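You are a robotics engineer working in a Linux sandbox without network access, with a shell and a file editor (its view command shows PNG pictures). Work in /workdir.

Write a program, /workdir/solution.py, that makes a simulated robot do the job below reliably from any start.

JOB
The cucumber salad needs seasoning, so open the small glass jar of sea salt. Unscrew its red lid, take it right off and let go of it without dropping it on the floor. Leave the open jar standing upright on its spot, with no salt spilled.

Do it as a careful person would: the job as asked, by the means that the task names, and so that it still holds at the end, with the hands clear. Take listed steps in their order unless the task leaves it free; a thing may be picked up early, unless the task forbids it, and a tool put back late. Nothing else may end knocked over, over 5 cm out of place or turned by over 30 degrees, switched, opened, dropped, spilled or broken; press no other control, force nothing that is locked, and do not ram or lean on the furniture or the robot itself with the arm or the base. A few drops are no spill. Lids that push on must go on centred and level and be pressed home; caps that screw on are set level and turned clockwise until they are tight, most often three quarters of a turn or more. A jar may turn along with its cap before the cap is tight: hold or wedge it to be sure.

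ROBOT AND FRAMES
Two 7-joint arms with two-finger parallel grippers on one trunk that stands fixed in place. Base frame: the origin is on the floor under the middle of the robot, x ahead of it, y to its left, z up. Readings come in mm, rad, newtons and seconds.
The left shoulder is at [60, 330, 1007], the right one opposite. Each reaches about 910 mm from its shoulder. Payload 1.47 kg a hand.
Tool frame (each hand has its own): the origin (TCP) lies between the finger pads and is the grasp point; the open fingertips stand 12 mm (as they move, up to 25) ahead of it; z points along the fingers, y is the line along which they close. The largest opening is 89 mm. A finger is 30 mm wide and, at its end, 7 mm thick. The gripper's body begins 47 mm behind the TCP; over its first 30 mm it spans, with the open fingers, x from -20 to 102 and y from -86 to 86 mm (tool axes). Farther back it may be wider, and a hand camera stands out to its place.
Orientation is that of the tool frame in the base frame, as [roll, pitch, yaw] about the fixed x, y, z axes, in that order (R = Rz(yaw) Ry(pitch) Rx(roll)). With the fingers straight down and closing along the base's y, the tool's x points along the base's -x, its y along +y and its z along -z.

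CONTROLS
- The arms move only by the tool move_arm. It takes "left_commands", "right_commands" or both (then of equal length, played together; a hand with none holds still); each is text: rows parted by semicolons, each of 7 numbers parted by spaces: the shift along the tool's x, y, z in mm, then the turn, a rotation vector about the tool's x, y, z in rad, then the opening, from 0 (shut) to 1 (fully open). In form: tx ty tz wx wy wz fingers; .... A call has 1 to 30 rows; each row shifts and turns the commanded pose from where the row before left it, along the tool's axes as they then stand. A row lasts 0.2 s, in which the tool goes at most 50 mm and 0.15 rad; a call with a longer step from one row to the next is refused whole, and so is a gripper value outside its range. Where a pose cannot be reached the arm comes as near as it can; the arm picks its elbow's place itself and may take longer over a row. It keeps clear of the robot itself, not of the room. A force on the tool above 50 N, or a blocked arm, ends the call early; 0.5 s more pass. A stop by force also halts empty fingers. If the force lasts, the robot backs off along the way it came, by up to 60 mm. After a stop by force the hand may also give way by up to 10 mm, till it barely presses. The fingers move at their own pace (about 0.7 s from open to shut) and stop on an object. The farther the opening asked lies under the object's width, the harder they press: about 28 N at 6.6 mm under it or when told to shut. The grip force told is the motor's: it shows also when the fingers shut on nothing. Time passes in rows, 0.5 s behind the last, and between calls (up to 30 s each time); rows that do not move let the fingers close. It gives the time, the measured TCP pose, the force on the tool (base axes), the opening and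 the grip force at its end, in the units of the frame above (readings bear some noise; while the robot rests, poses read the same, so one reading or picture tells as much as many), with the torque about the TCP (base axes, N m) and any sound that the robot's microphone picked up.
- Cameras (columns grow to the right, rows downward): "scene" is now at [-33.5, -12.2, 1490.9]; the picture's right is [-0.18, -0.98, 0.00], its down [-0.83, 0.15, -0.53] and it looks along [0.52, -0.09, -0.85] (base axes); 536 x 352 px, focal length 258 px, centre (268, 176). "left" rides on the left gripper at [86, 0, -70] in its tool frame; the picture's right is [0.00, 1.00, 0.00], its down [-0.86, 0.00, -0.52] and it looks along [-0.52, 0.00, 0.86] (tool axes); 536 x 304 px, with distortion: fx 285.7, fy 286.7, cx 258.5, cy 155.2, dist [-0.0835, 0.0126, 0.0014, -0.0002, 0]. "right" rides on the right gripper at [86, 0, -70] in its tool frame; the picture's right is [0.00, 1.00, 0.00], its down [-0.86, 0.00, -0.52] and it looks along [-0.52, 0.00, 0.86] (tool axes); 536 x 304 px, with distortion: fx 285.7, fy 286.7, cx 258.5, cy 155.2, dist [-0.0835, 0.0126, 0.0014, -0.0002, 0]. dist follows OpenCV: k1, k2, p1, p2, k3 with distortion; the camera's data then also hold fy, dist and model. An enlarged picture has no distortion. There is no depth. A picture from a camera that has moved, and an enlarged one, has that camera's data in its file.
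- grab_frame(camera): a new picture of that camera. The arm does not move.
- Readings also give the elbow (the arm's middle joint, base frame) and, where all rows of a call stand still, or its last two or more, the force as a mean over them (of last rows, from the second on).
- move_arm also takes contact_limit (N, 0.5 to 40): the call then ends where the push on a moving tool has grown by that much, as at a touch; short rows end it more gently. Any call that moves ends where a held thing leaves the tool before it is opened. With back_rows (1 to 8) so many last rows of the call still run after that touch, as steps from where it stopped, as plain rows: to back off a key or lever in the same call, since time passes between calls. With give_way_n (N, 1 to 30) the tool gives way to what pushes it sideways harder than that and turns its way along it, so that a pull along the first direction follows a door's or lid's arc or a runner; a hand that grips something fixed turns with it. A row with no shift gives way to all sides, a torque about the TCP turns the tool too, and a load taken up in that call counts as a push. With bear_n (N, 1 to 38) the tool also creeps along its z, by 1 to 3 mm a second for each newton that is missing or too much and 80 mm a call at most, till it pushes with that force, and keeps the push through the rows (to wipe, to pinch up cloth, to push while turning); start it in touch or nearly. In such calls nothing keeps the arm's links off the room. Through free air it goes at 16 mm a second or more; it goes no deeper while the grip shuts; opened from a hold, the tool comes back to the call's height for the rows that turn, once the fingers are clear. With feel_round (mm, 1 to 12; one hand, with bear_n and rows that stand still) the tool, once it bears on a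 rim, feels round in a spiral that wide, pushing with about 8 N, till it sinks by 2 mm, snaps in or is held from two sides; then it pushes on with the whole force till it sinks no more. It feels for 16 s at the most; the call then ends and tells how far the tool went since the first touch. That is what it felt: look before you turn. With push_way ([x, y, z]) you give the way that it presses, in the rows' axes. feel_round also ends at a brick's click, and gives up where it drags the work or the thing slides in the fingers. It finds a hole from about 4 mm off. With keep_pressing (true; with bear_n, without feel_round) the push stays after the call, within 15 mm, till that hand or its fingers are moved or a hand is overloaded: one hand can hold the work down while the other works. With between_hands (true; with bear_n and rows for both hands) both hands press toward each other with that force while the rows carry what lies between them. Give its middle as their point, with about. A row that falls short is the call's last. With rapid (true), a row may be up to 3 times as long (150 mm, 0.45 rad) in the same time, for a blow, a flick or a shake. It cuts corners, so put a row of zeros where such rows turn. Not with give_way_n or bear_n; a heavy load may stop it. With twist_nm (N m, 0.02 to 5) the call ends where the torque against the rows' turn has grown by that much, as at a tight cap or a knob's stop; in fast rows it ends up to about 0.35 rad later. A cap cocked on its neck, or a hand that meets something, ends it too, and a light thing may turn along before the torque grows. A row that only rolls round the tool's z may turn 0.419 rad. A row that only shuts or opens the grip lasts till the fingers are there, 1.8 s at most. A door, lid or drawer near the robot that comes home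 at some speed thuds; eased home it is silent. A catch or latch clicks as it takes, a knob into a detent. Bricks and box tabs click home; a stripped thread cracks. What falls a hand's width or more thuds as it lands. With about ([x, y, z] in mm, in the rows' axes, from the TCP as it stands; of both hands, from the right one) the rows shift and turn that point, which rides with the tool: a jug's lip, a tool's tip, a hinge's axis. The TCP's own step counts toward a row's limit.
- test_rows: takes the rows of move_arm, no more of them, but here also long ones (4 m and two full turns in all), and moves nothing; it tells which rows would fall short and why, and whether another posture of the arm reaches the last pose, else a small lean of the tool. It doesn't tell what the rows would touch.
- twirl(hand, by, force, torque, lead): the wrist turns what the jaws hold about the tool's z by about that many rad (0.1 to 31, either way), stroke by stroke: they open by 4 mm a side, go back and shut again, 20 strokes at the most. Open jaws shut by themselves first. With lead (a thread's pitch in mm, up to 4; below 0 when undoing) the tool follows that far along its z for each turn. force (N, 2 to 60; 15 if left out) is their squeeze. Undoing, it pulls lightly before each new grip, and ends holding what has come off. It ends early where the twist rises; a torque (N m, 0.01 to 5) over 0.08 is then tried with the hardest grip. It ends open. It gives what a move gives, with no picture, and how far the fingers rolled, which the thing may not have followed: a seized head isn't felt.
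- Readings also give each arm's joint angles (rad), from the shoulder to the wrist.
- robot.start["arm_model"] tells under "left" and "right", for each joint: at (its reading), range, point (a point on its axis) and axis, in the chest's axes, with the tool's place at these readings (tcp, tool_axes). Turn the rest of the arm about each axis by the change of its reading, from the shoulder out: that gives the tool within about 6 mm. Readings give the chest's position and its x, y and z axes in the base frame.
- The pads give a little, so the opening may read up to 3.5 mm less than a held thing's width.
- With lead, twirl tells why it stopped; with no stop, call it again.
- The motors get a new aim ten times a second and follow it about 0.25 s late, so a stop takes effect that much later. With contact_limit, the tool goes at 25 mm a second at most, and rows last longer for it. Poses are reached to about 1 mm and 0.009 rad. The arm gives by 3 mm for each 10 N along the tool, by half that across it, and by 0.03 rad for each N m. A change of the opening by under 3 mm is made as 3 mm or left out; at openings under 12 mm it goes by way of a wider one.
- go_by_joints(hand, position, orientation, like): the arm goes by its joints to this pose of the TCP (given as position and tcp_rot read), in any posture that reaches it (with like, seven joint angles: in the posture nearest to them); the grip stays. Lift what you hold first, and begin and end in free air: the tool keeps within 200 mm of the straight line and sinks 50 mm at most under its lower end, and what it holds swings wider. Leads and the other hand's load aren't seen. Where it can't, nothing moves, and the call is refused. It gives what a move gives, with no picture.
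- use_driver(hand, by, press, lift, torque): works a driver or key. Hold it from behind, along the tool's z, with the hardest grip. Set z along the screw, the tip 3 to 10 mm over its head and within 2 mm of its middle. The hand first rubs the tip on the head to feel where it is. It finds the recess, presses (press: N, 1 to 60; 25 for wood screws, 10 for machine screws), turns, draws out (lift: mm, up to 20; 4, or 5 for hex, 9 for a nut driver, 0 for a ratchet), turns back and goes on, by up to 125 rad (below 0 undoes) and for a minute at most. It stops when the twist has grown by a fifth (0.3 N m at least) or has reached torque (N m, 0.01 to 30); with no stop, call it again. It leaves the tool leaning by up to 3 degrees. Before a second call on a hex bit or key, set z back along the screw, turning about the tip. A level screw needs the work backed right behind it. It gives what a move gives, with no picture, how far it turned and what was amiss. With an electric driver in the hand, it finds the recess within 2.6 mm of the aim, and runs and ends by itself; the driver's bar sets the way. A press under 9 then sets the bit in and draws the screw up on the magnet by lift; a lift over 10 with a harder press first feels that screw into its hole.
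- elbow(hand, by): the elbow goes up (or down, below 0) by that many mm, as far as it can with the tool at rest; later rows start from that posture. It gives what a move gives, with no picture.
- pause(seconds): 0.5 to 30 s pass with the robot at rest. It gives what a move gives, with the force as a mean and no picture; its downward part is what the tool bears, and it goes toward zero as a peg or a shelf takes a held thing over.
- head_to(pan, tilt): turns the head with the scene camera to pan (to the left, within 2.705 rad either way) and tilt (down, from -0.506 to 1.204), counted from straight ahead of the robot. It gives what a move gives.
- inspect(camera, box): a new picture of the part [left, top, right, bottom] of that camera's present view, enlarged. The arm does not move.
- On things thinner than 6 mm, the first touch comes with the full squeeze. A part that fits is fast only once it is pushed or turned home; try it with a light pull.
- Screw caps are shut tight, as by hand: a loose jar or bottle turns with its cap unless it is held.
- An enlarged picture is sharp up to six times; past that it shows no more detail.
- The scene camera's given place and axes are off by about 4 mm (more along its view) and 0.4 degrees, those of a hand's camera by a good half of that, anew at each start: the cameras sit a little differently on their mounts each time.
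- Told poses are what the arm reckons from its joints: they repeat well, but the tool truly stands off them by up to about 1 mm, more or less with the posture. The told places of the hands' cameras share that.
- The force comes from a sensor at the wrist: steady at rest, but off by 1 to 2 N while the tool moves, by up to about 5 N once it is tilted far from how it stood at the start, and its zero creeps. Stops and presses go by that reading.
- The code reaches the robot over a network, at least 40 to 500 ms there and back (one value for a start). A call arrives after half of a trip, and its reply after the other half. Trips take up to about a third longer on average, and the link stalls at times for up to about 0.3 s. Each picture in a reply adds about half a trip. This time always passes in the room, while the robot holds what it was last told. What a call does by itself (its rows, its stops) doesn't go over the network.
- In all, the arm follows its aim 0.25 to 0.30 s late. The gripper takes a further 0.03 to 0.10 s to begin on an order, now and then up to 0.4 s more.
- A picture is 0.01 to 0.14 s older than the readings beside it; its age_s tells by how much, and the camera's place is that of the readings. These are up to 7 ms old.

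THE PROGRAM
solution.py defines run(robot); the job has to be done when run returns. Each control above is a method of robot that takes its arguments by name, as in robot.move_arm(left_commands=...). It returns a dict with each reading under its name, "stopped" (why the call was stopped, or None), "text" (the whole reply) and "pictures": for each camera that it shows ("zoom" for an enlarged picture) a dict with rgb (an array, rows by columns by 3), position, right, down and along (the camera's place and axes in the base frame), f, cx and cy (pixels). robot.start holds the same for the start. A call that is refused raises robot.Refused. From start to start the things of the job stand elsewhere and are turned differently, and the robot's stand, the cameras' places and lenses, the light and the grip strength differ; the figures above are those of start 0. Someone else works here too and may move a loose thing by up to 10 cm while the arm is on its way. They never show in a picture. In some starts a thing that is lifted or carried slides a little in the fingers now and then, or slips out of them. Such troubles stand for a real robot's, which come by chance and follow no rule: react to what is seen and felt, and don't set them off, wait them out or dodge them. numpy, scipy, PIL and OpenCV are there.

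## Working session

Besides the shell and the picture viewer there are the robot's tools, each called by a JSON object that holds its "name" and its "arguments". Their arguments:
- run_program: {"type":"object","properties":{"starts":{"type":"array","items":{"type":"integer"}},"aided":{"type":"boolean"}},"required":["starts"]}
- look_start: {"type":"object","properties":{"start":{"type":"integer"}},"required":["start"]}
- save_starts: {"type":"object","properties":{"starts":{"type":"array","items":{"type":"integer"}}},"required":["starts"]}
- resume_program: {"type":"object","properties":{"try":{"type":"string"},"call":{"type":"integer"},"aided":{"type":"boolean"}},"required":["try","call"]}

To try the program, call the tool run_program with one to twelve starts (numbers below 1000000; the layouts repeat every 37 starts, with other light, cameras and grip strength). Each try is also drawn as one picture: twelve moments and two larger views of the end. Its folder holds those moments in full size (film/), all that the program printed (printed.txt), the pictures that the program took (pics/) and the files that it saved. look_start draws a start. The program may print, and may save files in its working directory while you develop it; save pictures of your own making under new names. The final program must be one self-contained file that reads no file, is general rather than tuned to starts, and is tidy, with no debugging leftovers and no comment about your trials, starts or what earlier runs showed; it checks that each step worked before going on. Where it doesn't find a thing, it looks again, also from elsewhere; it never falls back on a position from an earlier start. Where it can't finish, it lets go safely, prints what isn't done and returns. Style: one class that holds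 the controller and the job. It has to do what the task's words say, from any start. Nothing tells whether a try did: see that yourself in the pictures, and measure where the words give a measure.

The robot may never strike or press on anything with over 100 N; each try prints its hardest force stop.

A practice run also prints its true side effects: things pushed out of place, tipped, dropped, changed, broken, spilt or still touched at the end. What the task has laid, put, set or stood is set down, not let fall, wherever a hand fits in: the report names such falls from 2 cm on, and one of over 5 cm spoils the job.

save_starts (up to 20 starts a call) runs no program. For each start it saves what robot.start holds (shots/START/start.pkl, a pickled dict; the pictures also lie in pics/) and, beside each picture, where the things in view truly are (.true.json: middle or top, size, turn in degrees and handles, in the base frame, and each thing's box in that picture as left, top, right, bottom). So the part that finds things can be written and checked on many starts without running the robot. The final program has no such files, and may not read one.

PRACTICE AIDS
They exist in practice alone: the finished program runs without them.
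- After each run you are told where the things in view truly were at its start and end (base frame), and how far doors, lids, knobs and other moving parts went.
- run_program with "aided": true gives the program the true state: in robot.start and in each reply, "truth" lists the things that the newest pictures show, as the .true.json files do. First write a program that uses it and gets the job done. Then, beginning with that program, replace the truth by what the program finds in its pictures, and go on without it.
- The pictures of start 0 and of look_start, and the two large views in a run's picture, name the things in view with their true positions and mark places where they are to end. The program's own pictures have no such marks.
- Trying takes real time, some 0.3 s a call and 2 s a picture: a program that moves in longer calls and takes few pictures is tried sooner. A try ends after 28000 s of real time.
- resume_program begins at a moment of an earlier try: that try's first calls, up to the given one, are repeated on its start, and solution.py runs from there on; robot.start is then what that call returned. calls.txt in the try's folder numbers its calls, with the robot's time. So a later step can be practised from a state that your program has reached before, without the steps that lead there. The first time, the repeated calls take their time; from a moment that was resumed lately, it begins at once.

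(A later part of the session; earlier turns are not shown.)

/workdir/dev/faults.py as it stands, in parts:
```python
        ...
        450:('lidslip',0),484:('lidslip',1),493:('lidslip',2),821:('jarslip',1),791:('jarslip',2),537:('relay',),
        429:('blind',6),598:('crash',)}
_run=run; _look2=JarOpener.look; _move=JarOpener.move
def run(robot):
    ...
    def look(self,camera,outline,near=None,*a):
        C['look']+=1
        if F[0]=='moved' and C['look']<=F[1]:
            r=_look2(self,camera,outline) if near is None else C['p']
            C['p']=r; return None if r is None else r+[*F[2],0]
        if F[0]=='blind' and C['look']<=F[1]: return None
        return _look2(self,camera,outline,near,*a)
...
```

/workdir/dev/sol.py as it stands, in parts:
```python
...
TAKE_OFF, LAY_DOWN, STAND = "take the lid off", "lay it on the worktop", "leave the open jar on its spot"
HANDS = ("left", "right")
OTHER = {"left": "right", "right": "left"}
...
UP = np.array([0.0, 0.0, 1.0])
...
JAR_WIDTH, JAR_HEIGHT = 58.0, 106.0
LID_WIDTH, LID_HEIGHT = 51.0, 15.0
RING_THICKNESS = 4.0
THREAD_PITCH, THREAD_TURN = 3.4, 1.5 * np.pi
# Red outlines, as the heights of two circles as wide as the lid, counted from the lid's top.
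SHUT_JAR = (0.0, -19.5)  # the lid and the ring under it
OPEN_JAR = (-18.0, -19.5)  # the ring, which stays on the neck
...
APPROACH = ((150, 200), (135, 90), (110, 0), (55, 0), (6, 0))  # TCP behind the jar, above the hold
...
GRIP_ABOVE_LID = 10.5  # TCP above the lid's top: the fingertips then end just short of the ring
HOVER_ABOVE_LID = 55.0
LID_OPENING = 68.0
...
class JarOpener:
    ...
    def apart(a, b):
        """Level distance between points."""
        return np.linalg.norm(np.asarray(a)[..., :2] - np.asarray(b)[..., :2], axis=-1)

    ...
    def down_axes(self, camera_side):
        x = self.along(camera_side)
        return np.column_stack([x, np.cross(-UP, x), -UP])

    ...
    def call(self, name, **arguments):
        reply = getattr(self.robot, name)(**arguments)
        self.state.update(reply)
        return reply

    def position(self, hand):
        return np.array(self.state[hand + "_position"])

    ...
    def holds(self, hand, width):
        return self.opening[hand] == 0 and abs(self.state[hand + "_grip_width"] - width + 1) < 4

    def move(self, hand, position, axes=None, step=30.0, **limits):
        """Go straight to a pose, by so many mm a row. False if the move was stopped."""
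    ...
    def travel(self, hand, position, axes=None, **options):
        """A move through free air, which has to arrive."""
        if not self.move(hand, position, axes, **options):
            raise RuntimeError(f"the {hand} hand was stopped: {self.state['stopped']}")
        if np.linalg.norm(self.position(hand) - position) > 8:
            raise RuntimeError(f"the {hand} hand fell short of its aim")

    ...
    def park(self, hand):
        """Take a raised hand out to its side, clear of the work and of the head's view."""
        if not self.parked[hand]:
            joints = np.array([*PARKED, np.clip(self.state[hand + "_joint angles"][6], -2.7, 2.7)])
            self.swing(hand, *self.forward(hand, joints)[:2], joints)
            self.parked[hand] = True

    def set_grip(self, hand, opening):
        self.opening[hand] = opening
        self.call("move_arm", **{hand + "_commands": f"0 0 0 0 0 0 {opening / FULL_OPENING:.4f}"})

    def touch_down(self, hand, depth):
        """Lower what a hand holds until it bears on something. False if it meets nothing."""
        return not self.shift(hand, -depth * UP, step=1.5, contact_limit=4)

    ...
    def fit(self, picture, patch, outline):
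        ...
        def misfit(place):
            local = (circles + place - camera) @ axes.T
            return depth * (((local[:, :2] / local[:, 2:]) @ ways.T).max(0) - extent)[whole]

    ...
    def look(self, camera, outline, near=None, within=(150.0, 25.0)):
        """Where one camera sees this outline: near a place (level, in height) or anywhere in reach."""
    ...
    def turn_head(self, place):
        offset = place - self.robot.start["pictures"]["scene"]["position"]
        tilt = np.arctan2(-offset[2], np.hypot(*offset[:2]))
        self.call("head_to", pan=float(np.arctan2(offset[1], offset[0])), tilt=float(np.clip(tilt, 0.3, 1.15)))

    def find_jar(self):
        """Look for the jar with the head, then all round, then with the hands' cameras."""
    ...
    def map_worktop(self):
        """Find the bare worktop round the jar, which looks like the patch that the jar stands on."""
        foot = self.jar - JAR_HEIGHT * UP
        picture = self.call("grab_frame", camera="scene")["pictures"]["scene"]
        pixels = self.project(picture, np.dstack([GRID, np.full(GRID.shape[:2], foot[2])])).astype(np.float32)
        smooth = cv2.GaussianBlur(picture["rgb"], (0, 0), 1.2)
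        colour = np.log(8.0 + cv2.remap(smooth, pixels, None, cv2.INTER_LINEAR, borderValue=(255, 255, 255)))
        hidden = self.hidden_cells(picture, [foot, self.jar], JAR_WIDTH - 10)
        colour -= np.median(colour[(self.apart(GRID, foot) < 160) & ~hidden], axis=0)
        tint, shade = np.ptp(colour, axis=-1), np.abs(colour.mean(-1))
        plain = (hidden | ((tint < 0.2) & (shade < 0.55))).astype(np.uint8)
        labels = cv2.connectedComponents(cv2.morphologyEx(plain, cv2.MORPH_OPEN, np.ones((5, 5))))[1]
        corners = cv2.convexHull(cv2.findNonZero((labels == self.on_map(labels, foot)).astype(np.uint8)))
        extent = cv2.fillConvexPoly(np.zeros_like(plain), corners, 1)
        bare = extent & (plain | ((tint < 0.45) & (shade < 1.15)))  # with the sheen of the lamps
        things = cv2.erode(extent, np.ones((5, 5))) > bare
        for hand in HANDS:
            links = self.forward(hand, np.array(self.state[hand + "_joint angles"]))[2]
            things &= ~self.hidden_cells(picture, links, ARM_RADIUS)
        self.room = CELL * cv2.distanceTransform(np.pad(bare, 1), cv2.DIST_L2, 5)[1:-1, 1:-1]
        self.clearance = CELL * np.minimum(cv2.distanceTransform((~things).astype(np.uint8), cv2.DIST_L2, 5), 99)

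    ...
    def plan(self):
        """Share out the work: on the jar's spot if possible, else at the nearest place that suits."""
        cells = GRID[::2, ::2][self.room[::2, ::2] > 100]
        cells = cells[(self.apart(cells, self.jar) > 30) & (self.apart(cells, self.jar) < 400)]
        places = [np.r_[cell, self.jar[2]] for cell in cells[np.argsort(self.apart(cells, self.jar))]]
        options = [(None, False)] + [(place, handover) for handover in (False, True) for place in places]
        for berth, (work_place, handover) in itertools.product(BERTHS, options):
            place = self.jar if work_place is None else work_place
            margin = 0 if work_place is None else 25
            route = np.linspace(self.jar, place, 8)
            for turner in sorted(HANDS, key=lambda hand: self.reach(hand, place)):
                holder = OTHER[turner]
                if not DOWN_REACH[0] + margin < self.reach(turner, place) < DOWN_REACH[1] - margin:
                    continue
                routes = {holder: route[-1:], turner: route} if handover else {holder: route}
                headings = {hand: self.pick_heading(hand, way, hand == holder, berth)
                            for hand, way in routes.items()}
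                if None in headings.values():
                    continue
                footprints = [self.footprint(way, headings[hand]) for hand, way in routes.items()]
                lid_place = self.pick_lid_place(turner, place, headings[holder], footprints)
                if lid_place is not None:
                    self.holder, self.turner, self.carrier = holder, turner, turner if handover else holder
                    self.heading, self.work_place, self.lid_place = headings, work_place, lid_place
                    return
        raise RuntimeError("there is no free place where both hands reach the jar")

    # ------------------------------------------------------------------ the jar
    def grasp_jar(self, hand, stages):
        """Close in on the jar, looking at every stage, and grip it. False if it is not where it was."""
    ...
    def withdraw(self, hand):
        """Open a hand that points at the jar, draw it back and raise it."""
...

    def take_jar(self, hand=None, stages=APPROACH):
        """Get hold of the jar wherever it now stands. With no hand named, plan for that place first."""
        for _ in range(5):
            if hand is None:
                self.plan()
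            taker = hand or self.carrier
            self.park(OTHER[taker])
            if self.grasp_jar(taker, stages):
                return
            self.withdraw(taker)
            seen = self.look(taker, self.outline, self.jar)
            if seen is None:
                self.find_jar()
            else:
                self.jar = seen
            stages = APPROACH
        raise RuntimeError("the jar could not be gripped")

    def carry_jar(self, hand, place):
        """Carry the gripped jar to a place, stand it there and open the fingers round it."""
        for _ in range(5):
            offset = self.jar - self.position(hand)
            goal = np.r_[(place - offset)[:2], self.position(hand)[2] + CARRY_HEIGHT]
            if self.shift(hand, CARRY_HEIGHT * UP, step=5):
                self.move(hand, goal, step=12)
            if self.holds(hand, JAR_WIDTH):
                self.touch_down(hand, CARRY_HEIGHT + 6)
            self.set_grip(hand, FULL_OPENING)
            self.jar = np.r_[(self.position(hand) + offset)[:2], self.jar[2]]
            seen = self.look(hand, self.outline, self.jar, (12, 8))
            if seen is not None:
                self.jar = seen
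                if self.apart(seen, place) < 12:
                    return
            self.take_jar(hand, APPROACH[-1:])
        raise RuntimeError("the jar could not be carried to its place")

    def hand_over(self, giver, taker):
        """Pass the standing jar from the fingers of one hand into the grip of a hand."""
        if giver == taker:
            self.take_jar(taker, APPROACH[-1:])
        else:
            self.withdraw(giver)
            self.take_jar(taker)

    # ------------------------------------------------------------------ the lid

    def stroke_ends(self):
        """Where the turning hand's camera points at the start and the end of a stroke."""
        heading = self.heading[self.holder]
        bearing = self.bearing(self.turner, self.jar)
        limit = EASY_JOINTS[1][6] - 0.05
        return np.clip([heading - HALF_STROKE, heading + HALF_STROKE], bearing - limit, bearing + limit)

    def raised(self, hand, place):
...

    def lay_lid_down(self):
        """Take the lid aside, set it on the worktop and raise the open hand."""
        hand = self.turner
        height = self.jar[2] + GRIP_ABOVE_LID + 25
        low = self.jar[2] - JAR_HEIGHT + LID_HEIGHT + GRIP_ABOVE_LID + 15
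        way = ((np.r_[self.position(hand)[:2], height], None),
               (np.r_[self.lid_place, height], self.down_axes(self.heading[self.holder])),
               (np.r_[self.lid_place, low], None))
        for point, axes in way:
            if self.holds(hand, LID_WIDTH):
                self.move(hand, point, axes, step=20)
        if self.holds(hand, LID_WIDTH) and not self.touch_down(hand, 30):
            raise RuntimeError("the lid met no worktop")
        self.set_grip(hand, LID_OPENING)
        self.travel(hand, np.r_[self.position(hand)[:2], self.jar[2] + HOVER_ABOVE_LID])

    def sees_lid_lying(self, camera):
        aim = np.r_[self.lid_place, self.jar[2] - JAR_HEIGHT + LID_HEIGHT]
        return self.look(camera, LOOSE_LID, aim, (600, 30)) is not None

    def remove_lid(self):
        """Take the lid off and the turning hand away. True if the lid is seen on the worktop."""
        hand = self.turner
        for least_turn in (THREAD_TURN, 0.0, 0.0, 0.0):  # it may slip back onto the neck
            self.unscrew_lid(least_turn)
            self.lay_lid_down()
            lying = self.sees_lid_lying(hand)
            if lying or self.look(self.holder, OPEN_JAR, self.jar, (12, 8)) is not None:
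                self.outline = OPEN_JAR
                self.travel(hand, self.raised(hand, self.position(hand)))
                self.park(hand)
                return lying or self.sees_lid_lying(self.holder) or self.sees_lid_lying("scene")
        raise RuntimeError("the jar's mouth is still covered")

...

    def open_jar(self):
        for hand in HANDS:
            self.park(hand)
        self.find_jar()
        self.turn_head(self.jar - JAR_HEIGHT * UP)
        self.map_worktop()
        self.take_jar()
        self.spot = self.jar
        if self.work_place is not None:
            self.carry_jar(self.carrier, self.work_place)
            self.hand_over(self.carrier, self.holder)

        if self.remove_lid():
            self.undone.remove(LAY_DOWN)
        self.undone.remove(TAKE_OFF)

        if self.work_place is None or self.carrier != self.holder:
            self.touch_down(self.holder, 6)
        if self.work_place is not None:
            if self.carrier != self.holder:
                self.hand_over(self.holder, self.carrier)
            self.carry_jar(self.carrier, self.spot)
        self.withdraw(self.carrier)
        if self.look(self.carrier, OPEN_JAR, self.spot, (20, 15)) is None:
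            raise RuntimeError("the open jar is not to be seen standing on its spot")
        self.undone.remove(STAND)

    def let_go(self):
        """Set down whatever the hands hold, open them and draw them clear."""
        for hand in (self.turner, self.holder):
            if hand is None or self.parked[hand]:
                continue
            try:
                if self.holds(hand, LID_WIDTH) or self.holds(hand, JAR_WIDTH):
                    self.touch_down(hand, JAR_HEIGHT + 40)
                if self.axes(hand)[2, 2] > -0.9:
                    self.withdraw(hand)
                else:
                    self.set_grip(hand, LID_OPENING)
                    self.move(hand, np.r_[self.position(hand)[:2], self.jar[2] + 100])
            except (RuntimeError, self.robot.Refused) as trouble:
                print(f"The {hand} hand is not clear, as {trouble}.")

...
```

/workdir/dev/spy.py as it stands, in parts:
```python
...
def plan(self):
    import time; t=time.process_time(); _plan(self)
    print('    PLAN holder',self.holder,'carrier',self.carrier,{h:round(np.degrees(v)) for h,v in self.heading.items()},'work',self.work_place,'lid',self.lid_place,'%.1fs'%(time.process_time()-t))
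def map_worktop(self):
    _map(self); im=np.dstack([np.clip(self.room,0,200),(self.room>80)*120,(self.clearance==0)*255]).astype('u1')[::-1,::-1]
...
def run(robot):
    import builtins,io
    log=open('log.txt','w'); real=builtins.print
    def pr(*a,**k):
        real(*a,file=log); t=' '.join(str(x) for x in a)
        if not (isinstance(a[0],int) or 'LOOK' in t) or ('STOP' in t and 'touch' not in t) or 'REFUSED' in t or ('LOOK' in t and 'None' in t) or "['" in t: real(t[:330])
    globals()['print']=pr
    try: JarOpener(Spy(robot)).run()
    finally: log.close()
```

```bash
cd /workdir; python - <<'E'
s=open('dev/sol.py').read()
def rep(old,new):
    global s
    assert s.count(old)==1,(s.count(old),old)
    s=s.replace(old,new)
def between(a,b,new):
    global s
    i=s.index(a); k=s.index(b,i); s=s[:i]+new+s[k:]

rep('''                    self.heading, self.work_place, self.lid_place = headings, work_place, lid_place
                    return
        raise RuntimeError("there is no free place where both hands reach the jar")
''','''                    self.heading, self.work_place, self.lid_place = headings, work_place, lid_place
                    return True
        return False
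''')
rep('''"""Share out the work: on the jar's spot if possible, else at the nearest place that suits."""''',
    '''"""Share out the work: on the jar's spot, else at the nearest place that suits. False if none does."""''')
between("    def take_jar(self","    def carry_jar(",'''    def seek_jar(self):
        """Find the jar, plan for where it stands and grip it. Begin anew if it is moved meanwhile."""
        for _ in range(5):
            for hand in HANDS:
                self.park(hand)
            self.find_jar()
            self.map_worktop()
            if self.plan():
                if self.grasp_jar(self.carrier, APPROACH):
                    return
                self.withdraw(self.carrier)
        raise RuntimeError("the jar could not be reached and gripped")

    def locate_jar(self, hand):
        """Find the jar again, first with the camera of a hand that has drawn back from it."""
        seen = self.look(hand, self.outline, self.jar, (150, 15))
        if seen is None:
            self.find_jar()
        else:
            self.jar = seen

    def take_jar(self, hand, stages):
        """Get hold of the jar again, wherever it now stands."""
        self.park(OTHER[hand])
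        for _ in range(4):
            if self.grasp_jar(hand, stages):
                return
            self.withdraw(hand)
            self.locate_jar(hand)
            stages = APPROACH
        raise RuntimeError("the jar could not be gripped again")

''')
rep("            self.take_jar(taker)\n","            self.take_jar(taker, APPROACH)\n")
rep('''    # ------------------------------------------------------------------ the lid
''','''    def leave_jar(self):
        """Leave the held jar standing on its spot, with the hands clear of it."""
        hand = self.carrier
        if self.work_place is None or hand != self.holder:
            self.touch_down(self.holder, 6)
        if hand != self.holder:
            self.hand_over(self.holder, hand)
        for _ in range(3):
            if self.apart(self.jar, self.spot) > SPOT_RADIUS:
                self.carry_jar(hand, self.spot)
            self.withdraw(hand)
            self.locate_jar(hand)
            if self.apart(self.jar, self.spot) <= SPOT_RADIUS:
                return
            self.take_jar(hand, APPROACH)
        raise RuntimeError("the open jar does not stay on its spot")

    # ------------------------------------------------------------------ the lid
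''')
rep("if self.apart(seen, place) < 12:","if self.apart(seen, place) < 0.7 * SPOT_RADIUS:")
rep("RING_THICKNESS = 4.0\n","RING_THICKNESS = 4.0\nSPOT_RADIUS = 16.0\n")
between("    def lay_lid_down(self):","    def sees_lid_lying",'''    def lay_lid_down(self):
        """Take the lid aside, set it on the worktop and raise the open hand."""
        hand = self.turner
        high = self.jar[2] + GRIP_ABOVE_LID + 28
        low = self.jar[2] - JAR_HEIGHT + LID_HEIGHT + GRIP_ABOVE_LID + 15
        for _ in range(3):
            if not self.holds(hand, LID_WIDTH):
                self.call("pause", seconds=3)  # it has slipped out, and may still be rolling
                break
            way = ((np.r_[self.position(hand)[:2], high], None),
                   (np.r_[self.lid_place, high], self.down_axes(self.heading[self.holder])),
                   (np.r_[self.lid_place, low], None))
            if all(self.move(hand, *pose, step=20) for pose in way) and self.touch_down(hand, 30):
                break
        else:
            raise RuntimeError("the lid could not be brought to the worktop")
        self.set_grip(hand, LID_OPENING)
        self.travel(hand, np.r_[self.position(hand)[:2], self.jar[2] + HOVER_ABOVE_LID])

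''')
rep("if lying or self.look(self.holder, OPEN_JAR, self.jar, (12, 8)) is not None:","if lying or self.look(self.holder, OPEN_JAR, self.jar, (50, 8)) is not None:")
between("    def open_jar(self):","    def let_go(self):",'''    def open_jar(self):
        self.seek_jar()
        self.spot = self.jar
        if self.work_place is not None:
            self.carry_jar(self.carrier, self.work_place)
            self.hand_over(self.carrier, self.holder)
        if self.remove_lid():
            self.undone.remove(LAY_DOWN)
        self.undone.remove(TAKE_OFF)
        self.leave_jar()
        self.undone.remove(STAND)

''')
rep('''        foot = self.jar - JAR_HEIGHT * UP
        picture = self.call''','''        foot = self.jar - JAR_HEIGHT * UP
        self.turn_head(foot)
        picture = self.call''')
rep("(((local[:, :2] / local[:, 2:]) @ ways.T)","(((local[:, :2] / np.maximum(local[:, 2:], 1.0)) @ ways.T)")
open('dev/sol.py','w').write(s)
s=open('dev/spy.py').read()
rep("t=time.process_time(); _plan(self)\n","t=time.process_time(); ok=_plan(self)\n    if not ok: print('    PLAN failed'); return ok\n")
rep("'%.1fs'%(time.process_time()-t))\n","'%.1fs'%(time.process_time()-t)); return ok\n")
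rep('''or "['" in t:''','''or 'heard' in t:''')
rep("real(t[:330])","real(re.sub(r' q [-0-9. ]* F',' F',t)[:260])")
rep("import builtins,io","import builtins,io,re")
open('dev/spy.py','w').write(s)
s=open('dev/faults.py').read()
rep("429:('blind',6),598:('crash',)}","429:('blind',6),598:('endmoved',)}")
rep("        if F[0]=='blind'","        if F[0]=='endmoved' and outline==OPEN_JAR and not C.get('e'):\n            C['e']=1; self.spot=self.spot+[-30,40,0]\n        if F[0]=='blind'")
open('dev/faults.py','w').write(s)
E
for p in "006_start4 009_start1003" "007_start6 009_start1005" "007_start11 009_start1010"; do for r in $p; do head -2 runs/$r/log.txt | cut -c1-90; done; done
cat dev/sol.py dev/spy.py dev/faults.py > solution.py; python -c "import solution"
```

```text
1 t2 go_b l n1  [ 279.9  556.8 1250.3] q -0.74 -0.35 -0.04 1.55 -0.01 1.94 -2.38 F [ 0.3 -
2 t6 go_b r n1  [ 280.9 -556.9 1249.5] q -0.74 -0.35 -0.04 1.55 -0.01 1.94 -2.42 F [ 0.  -
1 t3 go_b l n1  [ 280.2  557.2 1250.5] q -0.74 -0.35 -0.04 1.54 -0.01 1.94 -2.38 F [0.2 0.
2 t6 go_b r n1  [ 280.6 -557.3 1249.7] q -0.84 -0.35 0.03 1.55 0.01 1.94 -2.44 F [-0.4  0.
1 t1 go_b l n1  [ 280.1  557.4 1249.6] q -0.80 -0.35 0.00 1.55 0.00 1.94 2.46 F [-0.1 -0.3
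2 t5 go_b r n1  [ 280.9 -556.2 1249.7] q -0.74 -0.35 -0.04 1.55 -0.01 1.94 -2.22 F [-0.1  
1 t4 go_b l n1  [ 280.4  556.7 1249.6] q -0.74 -0.35 -0.04 1.55 -0.01 1.94 -2.18 F [ 0.3 -
2 t6 go_b r n1  [ 280.3 -557.3 1249.6] q -0.74 -0.35 -0.04 1.55 -0.01 1.94 -2.22 F [ 0.2  
1 t3 go_b l n1  [ 280.1  557.2 1250.3] q -0.74 -0.35 -0.04 1.55 -0.01 1.94 -2.52 F [-0.1 -
2 t5 go_b r n1  [ 279.7 -557.7 1250.1] q -0.74 -0.35 -0.04 1.55 -0.01 1.94 -2.49 F [0.5 0.
1 t3 go_b l n1  [ 280.5  557.5 1250.3] q -0.74 -0.35 -0.04 1.55 -0.01 1.94 -2.40 F [ 0.   
2 t6 go_b r n1  [ 279.9 -556.5 1249.9] q -0.74 -0.36 -0.04 1.56 -0.01 1.94 -2.42 F [0.2 0.
```

{"name": "run_program", "arguments": {"starts": [5,0,1,8,10,7], "aided": true}}

```text
start 5: the program ran to its end; ended at 104 s after 66 calls; force stops 0; side effects: none; picture: runs/011_start5/film.png
truly, at the start (base frame, mm): salt jar middle [472.0, -12.0, 971.0], turned -162.0 degrees; red lid middle [472.0, -12.0, 1019.0], turned -162.0 degrees
truly, at the end (base frame, mm): salt jar middle [471.0, -13.0, 971.0], turned -162.0 degrees; red lid middle [591.0, -79.0, 927.0], turned 83.0 degrees; salad plate middle [753.0, 300.0, 932.0], turned -90.0 degrees
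truly, parts that move: top end island unit drawer slides from 0 (shut) to 475 (open) mm: 0 at the start, 0 to 0 on the way, 0 at the end; second end island unit drawer slides from 0 (shut) to 475 (open) mm: 0 at the start, 0 to 0 on the way, 0 at the end
FAULT ('moved', 1, (70, 70))
    PLAN holder right carrier left {'right': 71, 'left': -71} work [ 460.   200.  1034.5] lid [600. 440.] 0.5s
    9 LOOK left (0.0, -19.5) None  [ 470.  -15. 1027.]:1.00 [ 471.  -15. 1026.]:1.00
    PLAN holder left carrier left {'left': -83} work None lid [590. -80.] 0.0s
The jar stands open on its spot and its lid lies on the worktop.

start 0: the program ran to its end; ended at 107 s after 73 calls; force stops 0; side effects: none; picture: runs/011_start0/film.png
truly, at the start (base frame, mm): salt jar middle [376.0, -111.0, 971.0], turned 155.0 degrees; red lid middle [376.0, -111.0, 1019.0], turned 155.0 degrees; top end island unit drawer middle [557.0, -60.0, 788.0], slid to 0.0 (shut 0.0, open 475.0)
truly, at the end (base frame, mm): salt jar middle [374.0, -112.0, 971.0], turned 155.0 degrees; red lid middle [489.0, -181.0, 927.0], turned 74.0 degrees; top end island unit drawer middle [557.0, -60.0, 788.0], slid to 0.0 (shut 0.0, open 475.0)
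truly, parts that move: top end island unit drawer slides from 0 (shut) to 475 (open) mm: 0 at the start, 0 to 0 on the way, 0 at the end; second end island unit drawer slides from 0 (shut) to 475 (open) mm: 0 at the start, 0 to 0 on the way, 0 at the end
FAULT ('moved', 3, (90, -40))
    PLAN holder left carrier right {'left': -101, 'right': 72} work [ 520.  -220.  1020.6] lid [ 670. -250.] 0.5s
    10 LOOK right (0.0, -19.5) None  [ 372. -112. 1026.]:1.00
    PLAN holder left carrier left {'left': -97} work None lid [ 490. -180.] 0.0s
The jar stands open on its spot and its lid lies on the worktop.

start 1: the program ran to its end; ended at 123 s after 69 calls; force stops 0; side effects: none; picture: runs/011_start1/film.png
truly, at the start (base frame, mm): salt jar middle [583.0, -281.0, 971.0], turned 53.0 degrees; red lid middle [583.0, -281.0, 1019.0], turned 53.0 degrees
truly, at the end (base frame, mm): salt jar middle [585.0, -281.0, 971.0], turned 54.0 degrees; red lid middle [460.0, -349.0, 927.0], turned -62.0 degrees; top end island unit drawer middle [607.0, -160.0, 788.0], slid to 0.0 (shut 0.0, open 475.0)
truly, parts that move: top end island unit drawer slides from 0 (shut) to 475 (open) mm: 0 at the start, 0 to 0 on the way, 0 at the end; second end island unit drawer slides from 0 (shut) to 475 (open) mm: 0 at the start, 0 to 0 on the way, 0 at the end
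FAULT ('moved', 4, (-60, -60))
    PLAN holder right carrier right {'right': 65} work [ 460.  -100.  1025.1] lid [500.  30.] 0.0s
    11 LOOK right (0.0, -19.5) None  [ 584. -282. 1028.]:1.00
    PLAN holder left carrier left {'left': -79} work None lid [ 460. -350.] 0.0s
The jar stands open on its spot and its lid lies on the worktop.

start 8: the program ran to its end; ended at 111 s after 70 calls; force stops 0; side effects: none; picture: runs/011_start8/film.png
truly, at the start (base frame, mm): salt jar middle [479.0, -87.0, 971.0], turned 30.0 degrees; red lid middle [479.0, -87.0, 1019.0], turned 30.0 degrees
truly, at the end (base frame, mm): salt jar middle [487.0, -103.0, 971.0], turned 39.0 degrees; red lid middle [560.0, -210.0, 927.0], turned -77.0 degrees; top end island unit drawer middle [607.0, -110.0, 788.0], slid to 0.0 (shut 0.0, open 475.0)
truly, parts that move: top end island unit drawer slides from 0 (shut) to 475 (open) mm: 0 at the start, 0 to 0 on the way, 0 at the end; second end island unit drawer slides from 0 (shut) to 475 (open) mm: 0 at the start, 0 to 0 on the way, 0 at the end
FAULT ('moved', 5, (30, 10))
    PLAN holder left carrier left {'left': -82} work None lid [ 470. -220.] 0.4s
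    12 LOOK left (0.0, -19.5) None  [ 486. -104. 1029.]:1.00
    PLAN holder left carrier left {'left': -85} work None lid [ 560. -210.] 0.0s
The jar stands open on its spot and its lid lies on the worktop.

start 10: the program ran to its end; ended at 157 s after 93 calls; force stops 0; side effects: none; picture: runs/011_start10/film.png
truly, at the start (base frame, mm): salt jar middle [450.0, -169.0, 971.0], turned 46.0 degrees; red lid middle [450.0, -169.0, 1019.0], turned 46.0 degrees
truly, at the end (base frame, mm): salt jar middle [446.0, -159.0, 971.0], turned 159.0 degrees; red lid middle [579.0, -198.0, 927.0], turned 104.0 degrees; top end island unit drawer middle [607.0, -60.0, 788.0], slid to 0.0 (shut 0.0, open 475.0)
truly, parts that move: top end island unit drawer slides from 0 (shut) to 475 (open) mm: 0 at the start, 0 to 0 on the way, 0 at the end; second end island unit drawer slides from 0 (shut) to 475 (open) mm: 0 at the start, 0 to 0 on the way, 0 at the end
FAULT ('lidslip', 0)
    PLAN holder left carrier left {'left': -91} work None lid [ 580. -200.] 0.0s
DROP right [ 449.7 -168.7 1050.3]
    47 LOOK right (0.0, -15.0) None  [ 450. -171. 1026.]:1.00
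    48 LOOK left (-18.0, -19.5) None  [ 452. -193.  963.]:0.20
The jar stands open on its spot and its lid lies on the worktop.

start 7: the program ran to its end; ended at 146 s after 85 calls; force stops 0; side effects: none; picture: runs/011_start7/film.png
truly, at the start (base frame, mm): salt jar middle [598.0, -201.0, 971.0], turned 171.0 degrees; red lid middle [598.0, -201.0, 1019.0], turned 171.0 degrees
truly, at the end (base frame, mm): salt jar middle [571.0, -160.0, 971.0], turned 177.0 degrees; red lid middle [482.0, -272.0, 927.0], turned 57.0 degrees; top end island unit drawer middle [607.0, -110.0, 788.0], slid to 0.0 (shut 0.0, open 475.0)
truly, parts that move: top end island unit drawer slides from 0 (shut) to 475 (open) mm: 0 at the start, 0 to 0 on the way, 0 at the end; second end island unit drawer slides from 0 (shut) to 475 (open) mm: 0 at the start, 0 to 0 on the way, 0 at the end
FAULT ('endmoved',)
    PLAN holder left carrier left {'left': -79} work None lid [ 480. -270.] 0.0s
The jar stands open on its spot and its lid lies on the worktop.
```

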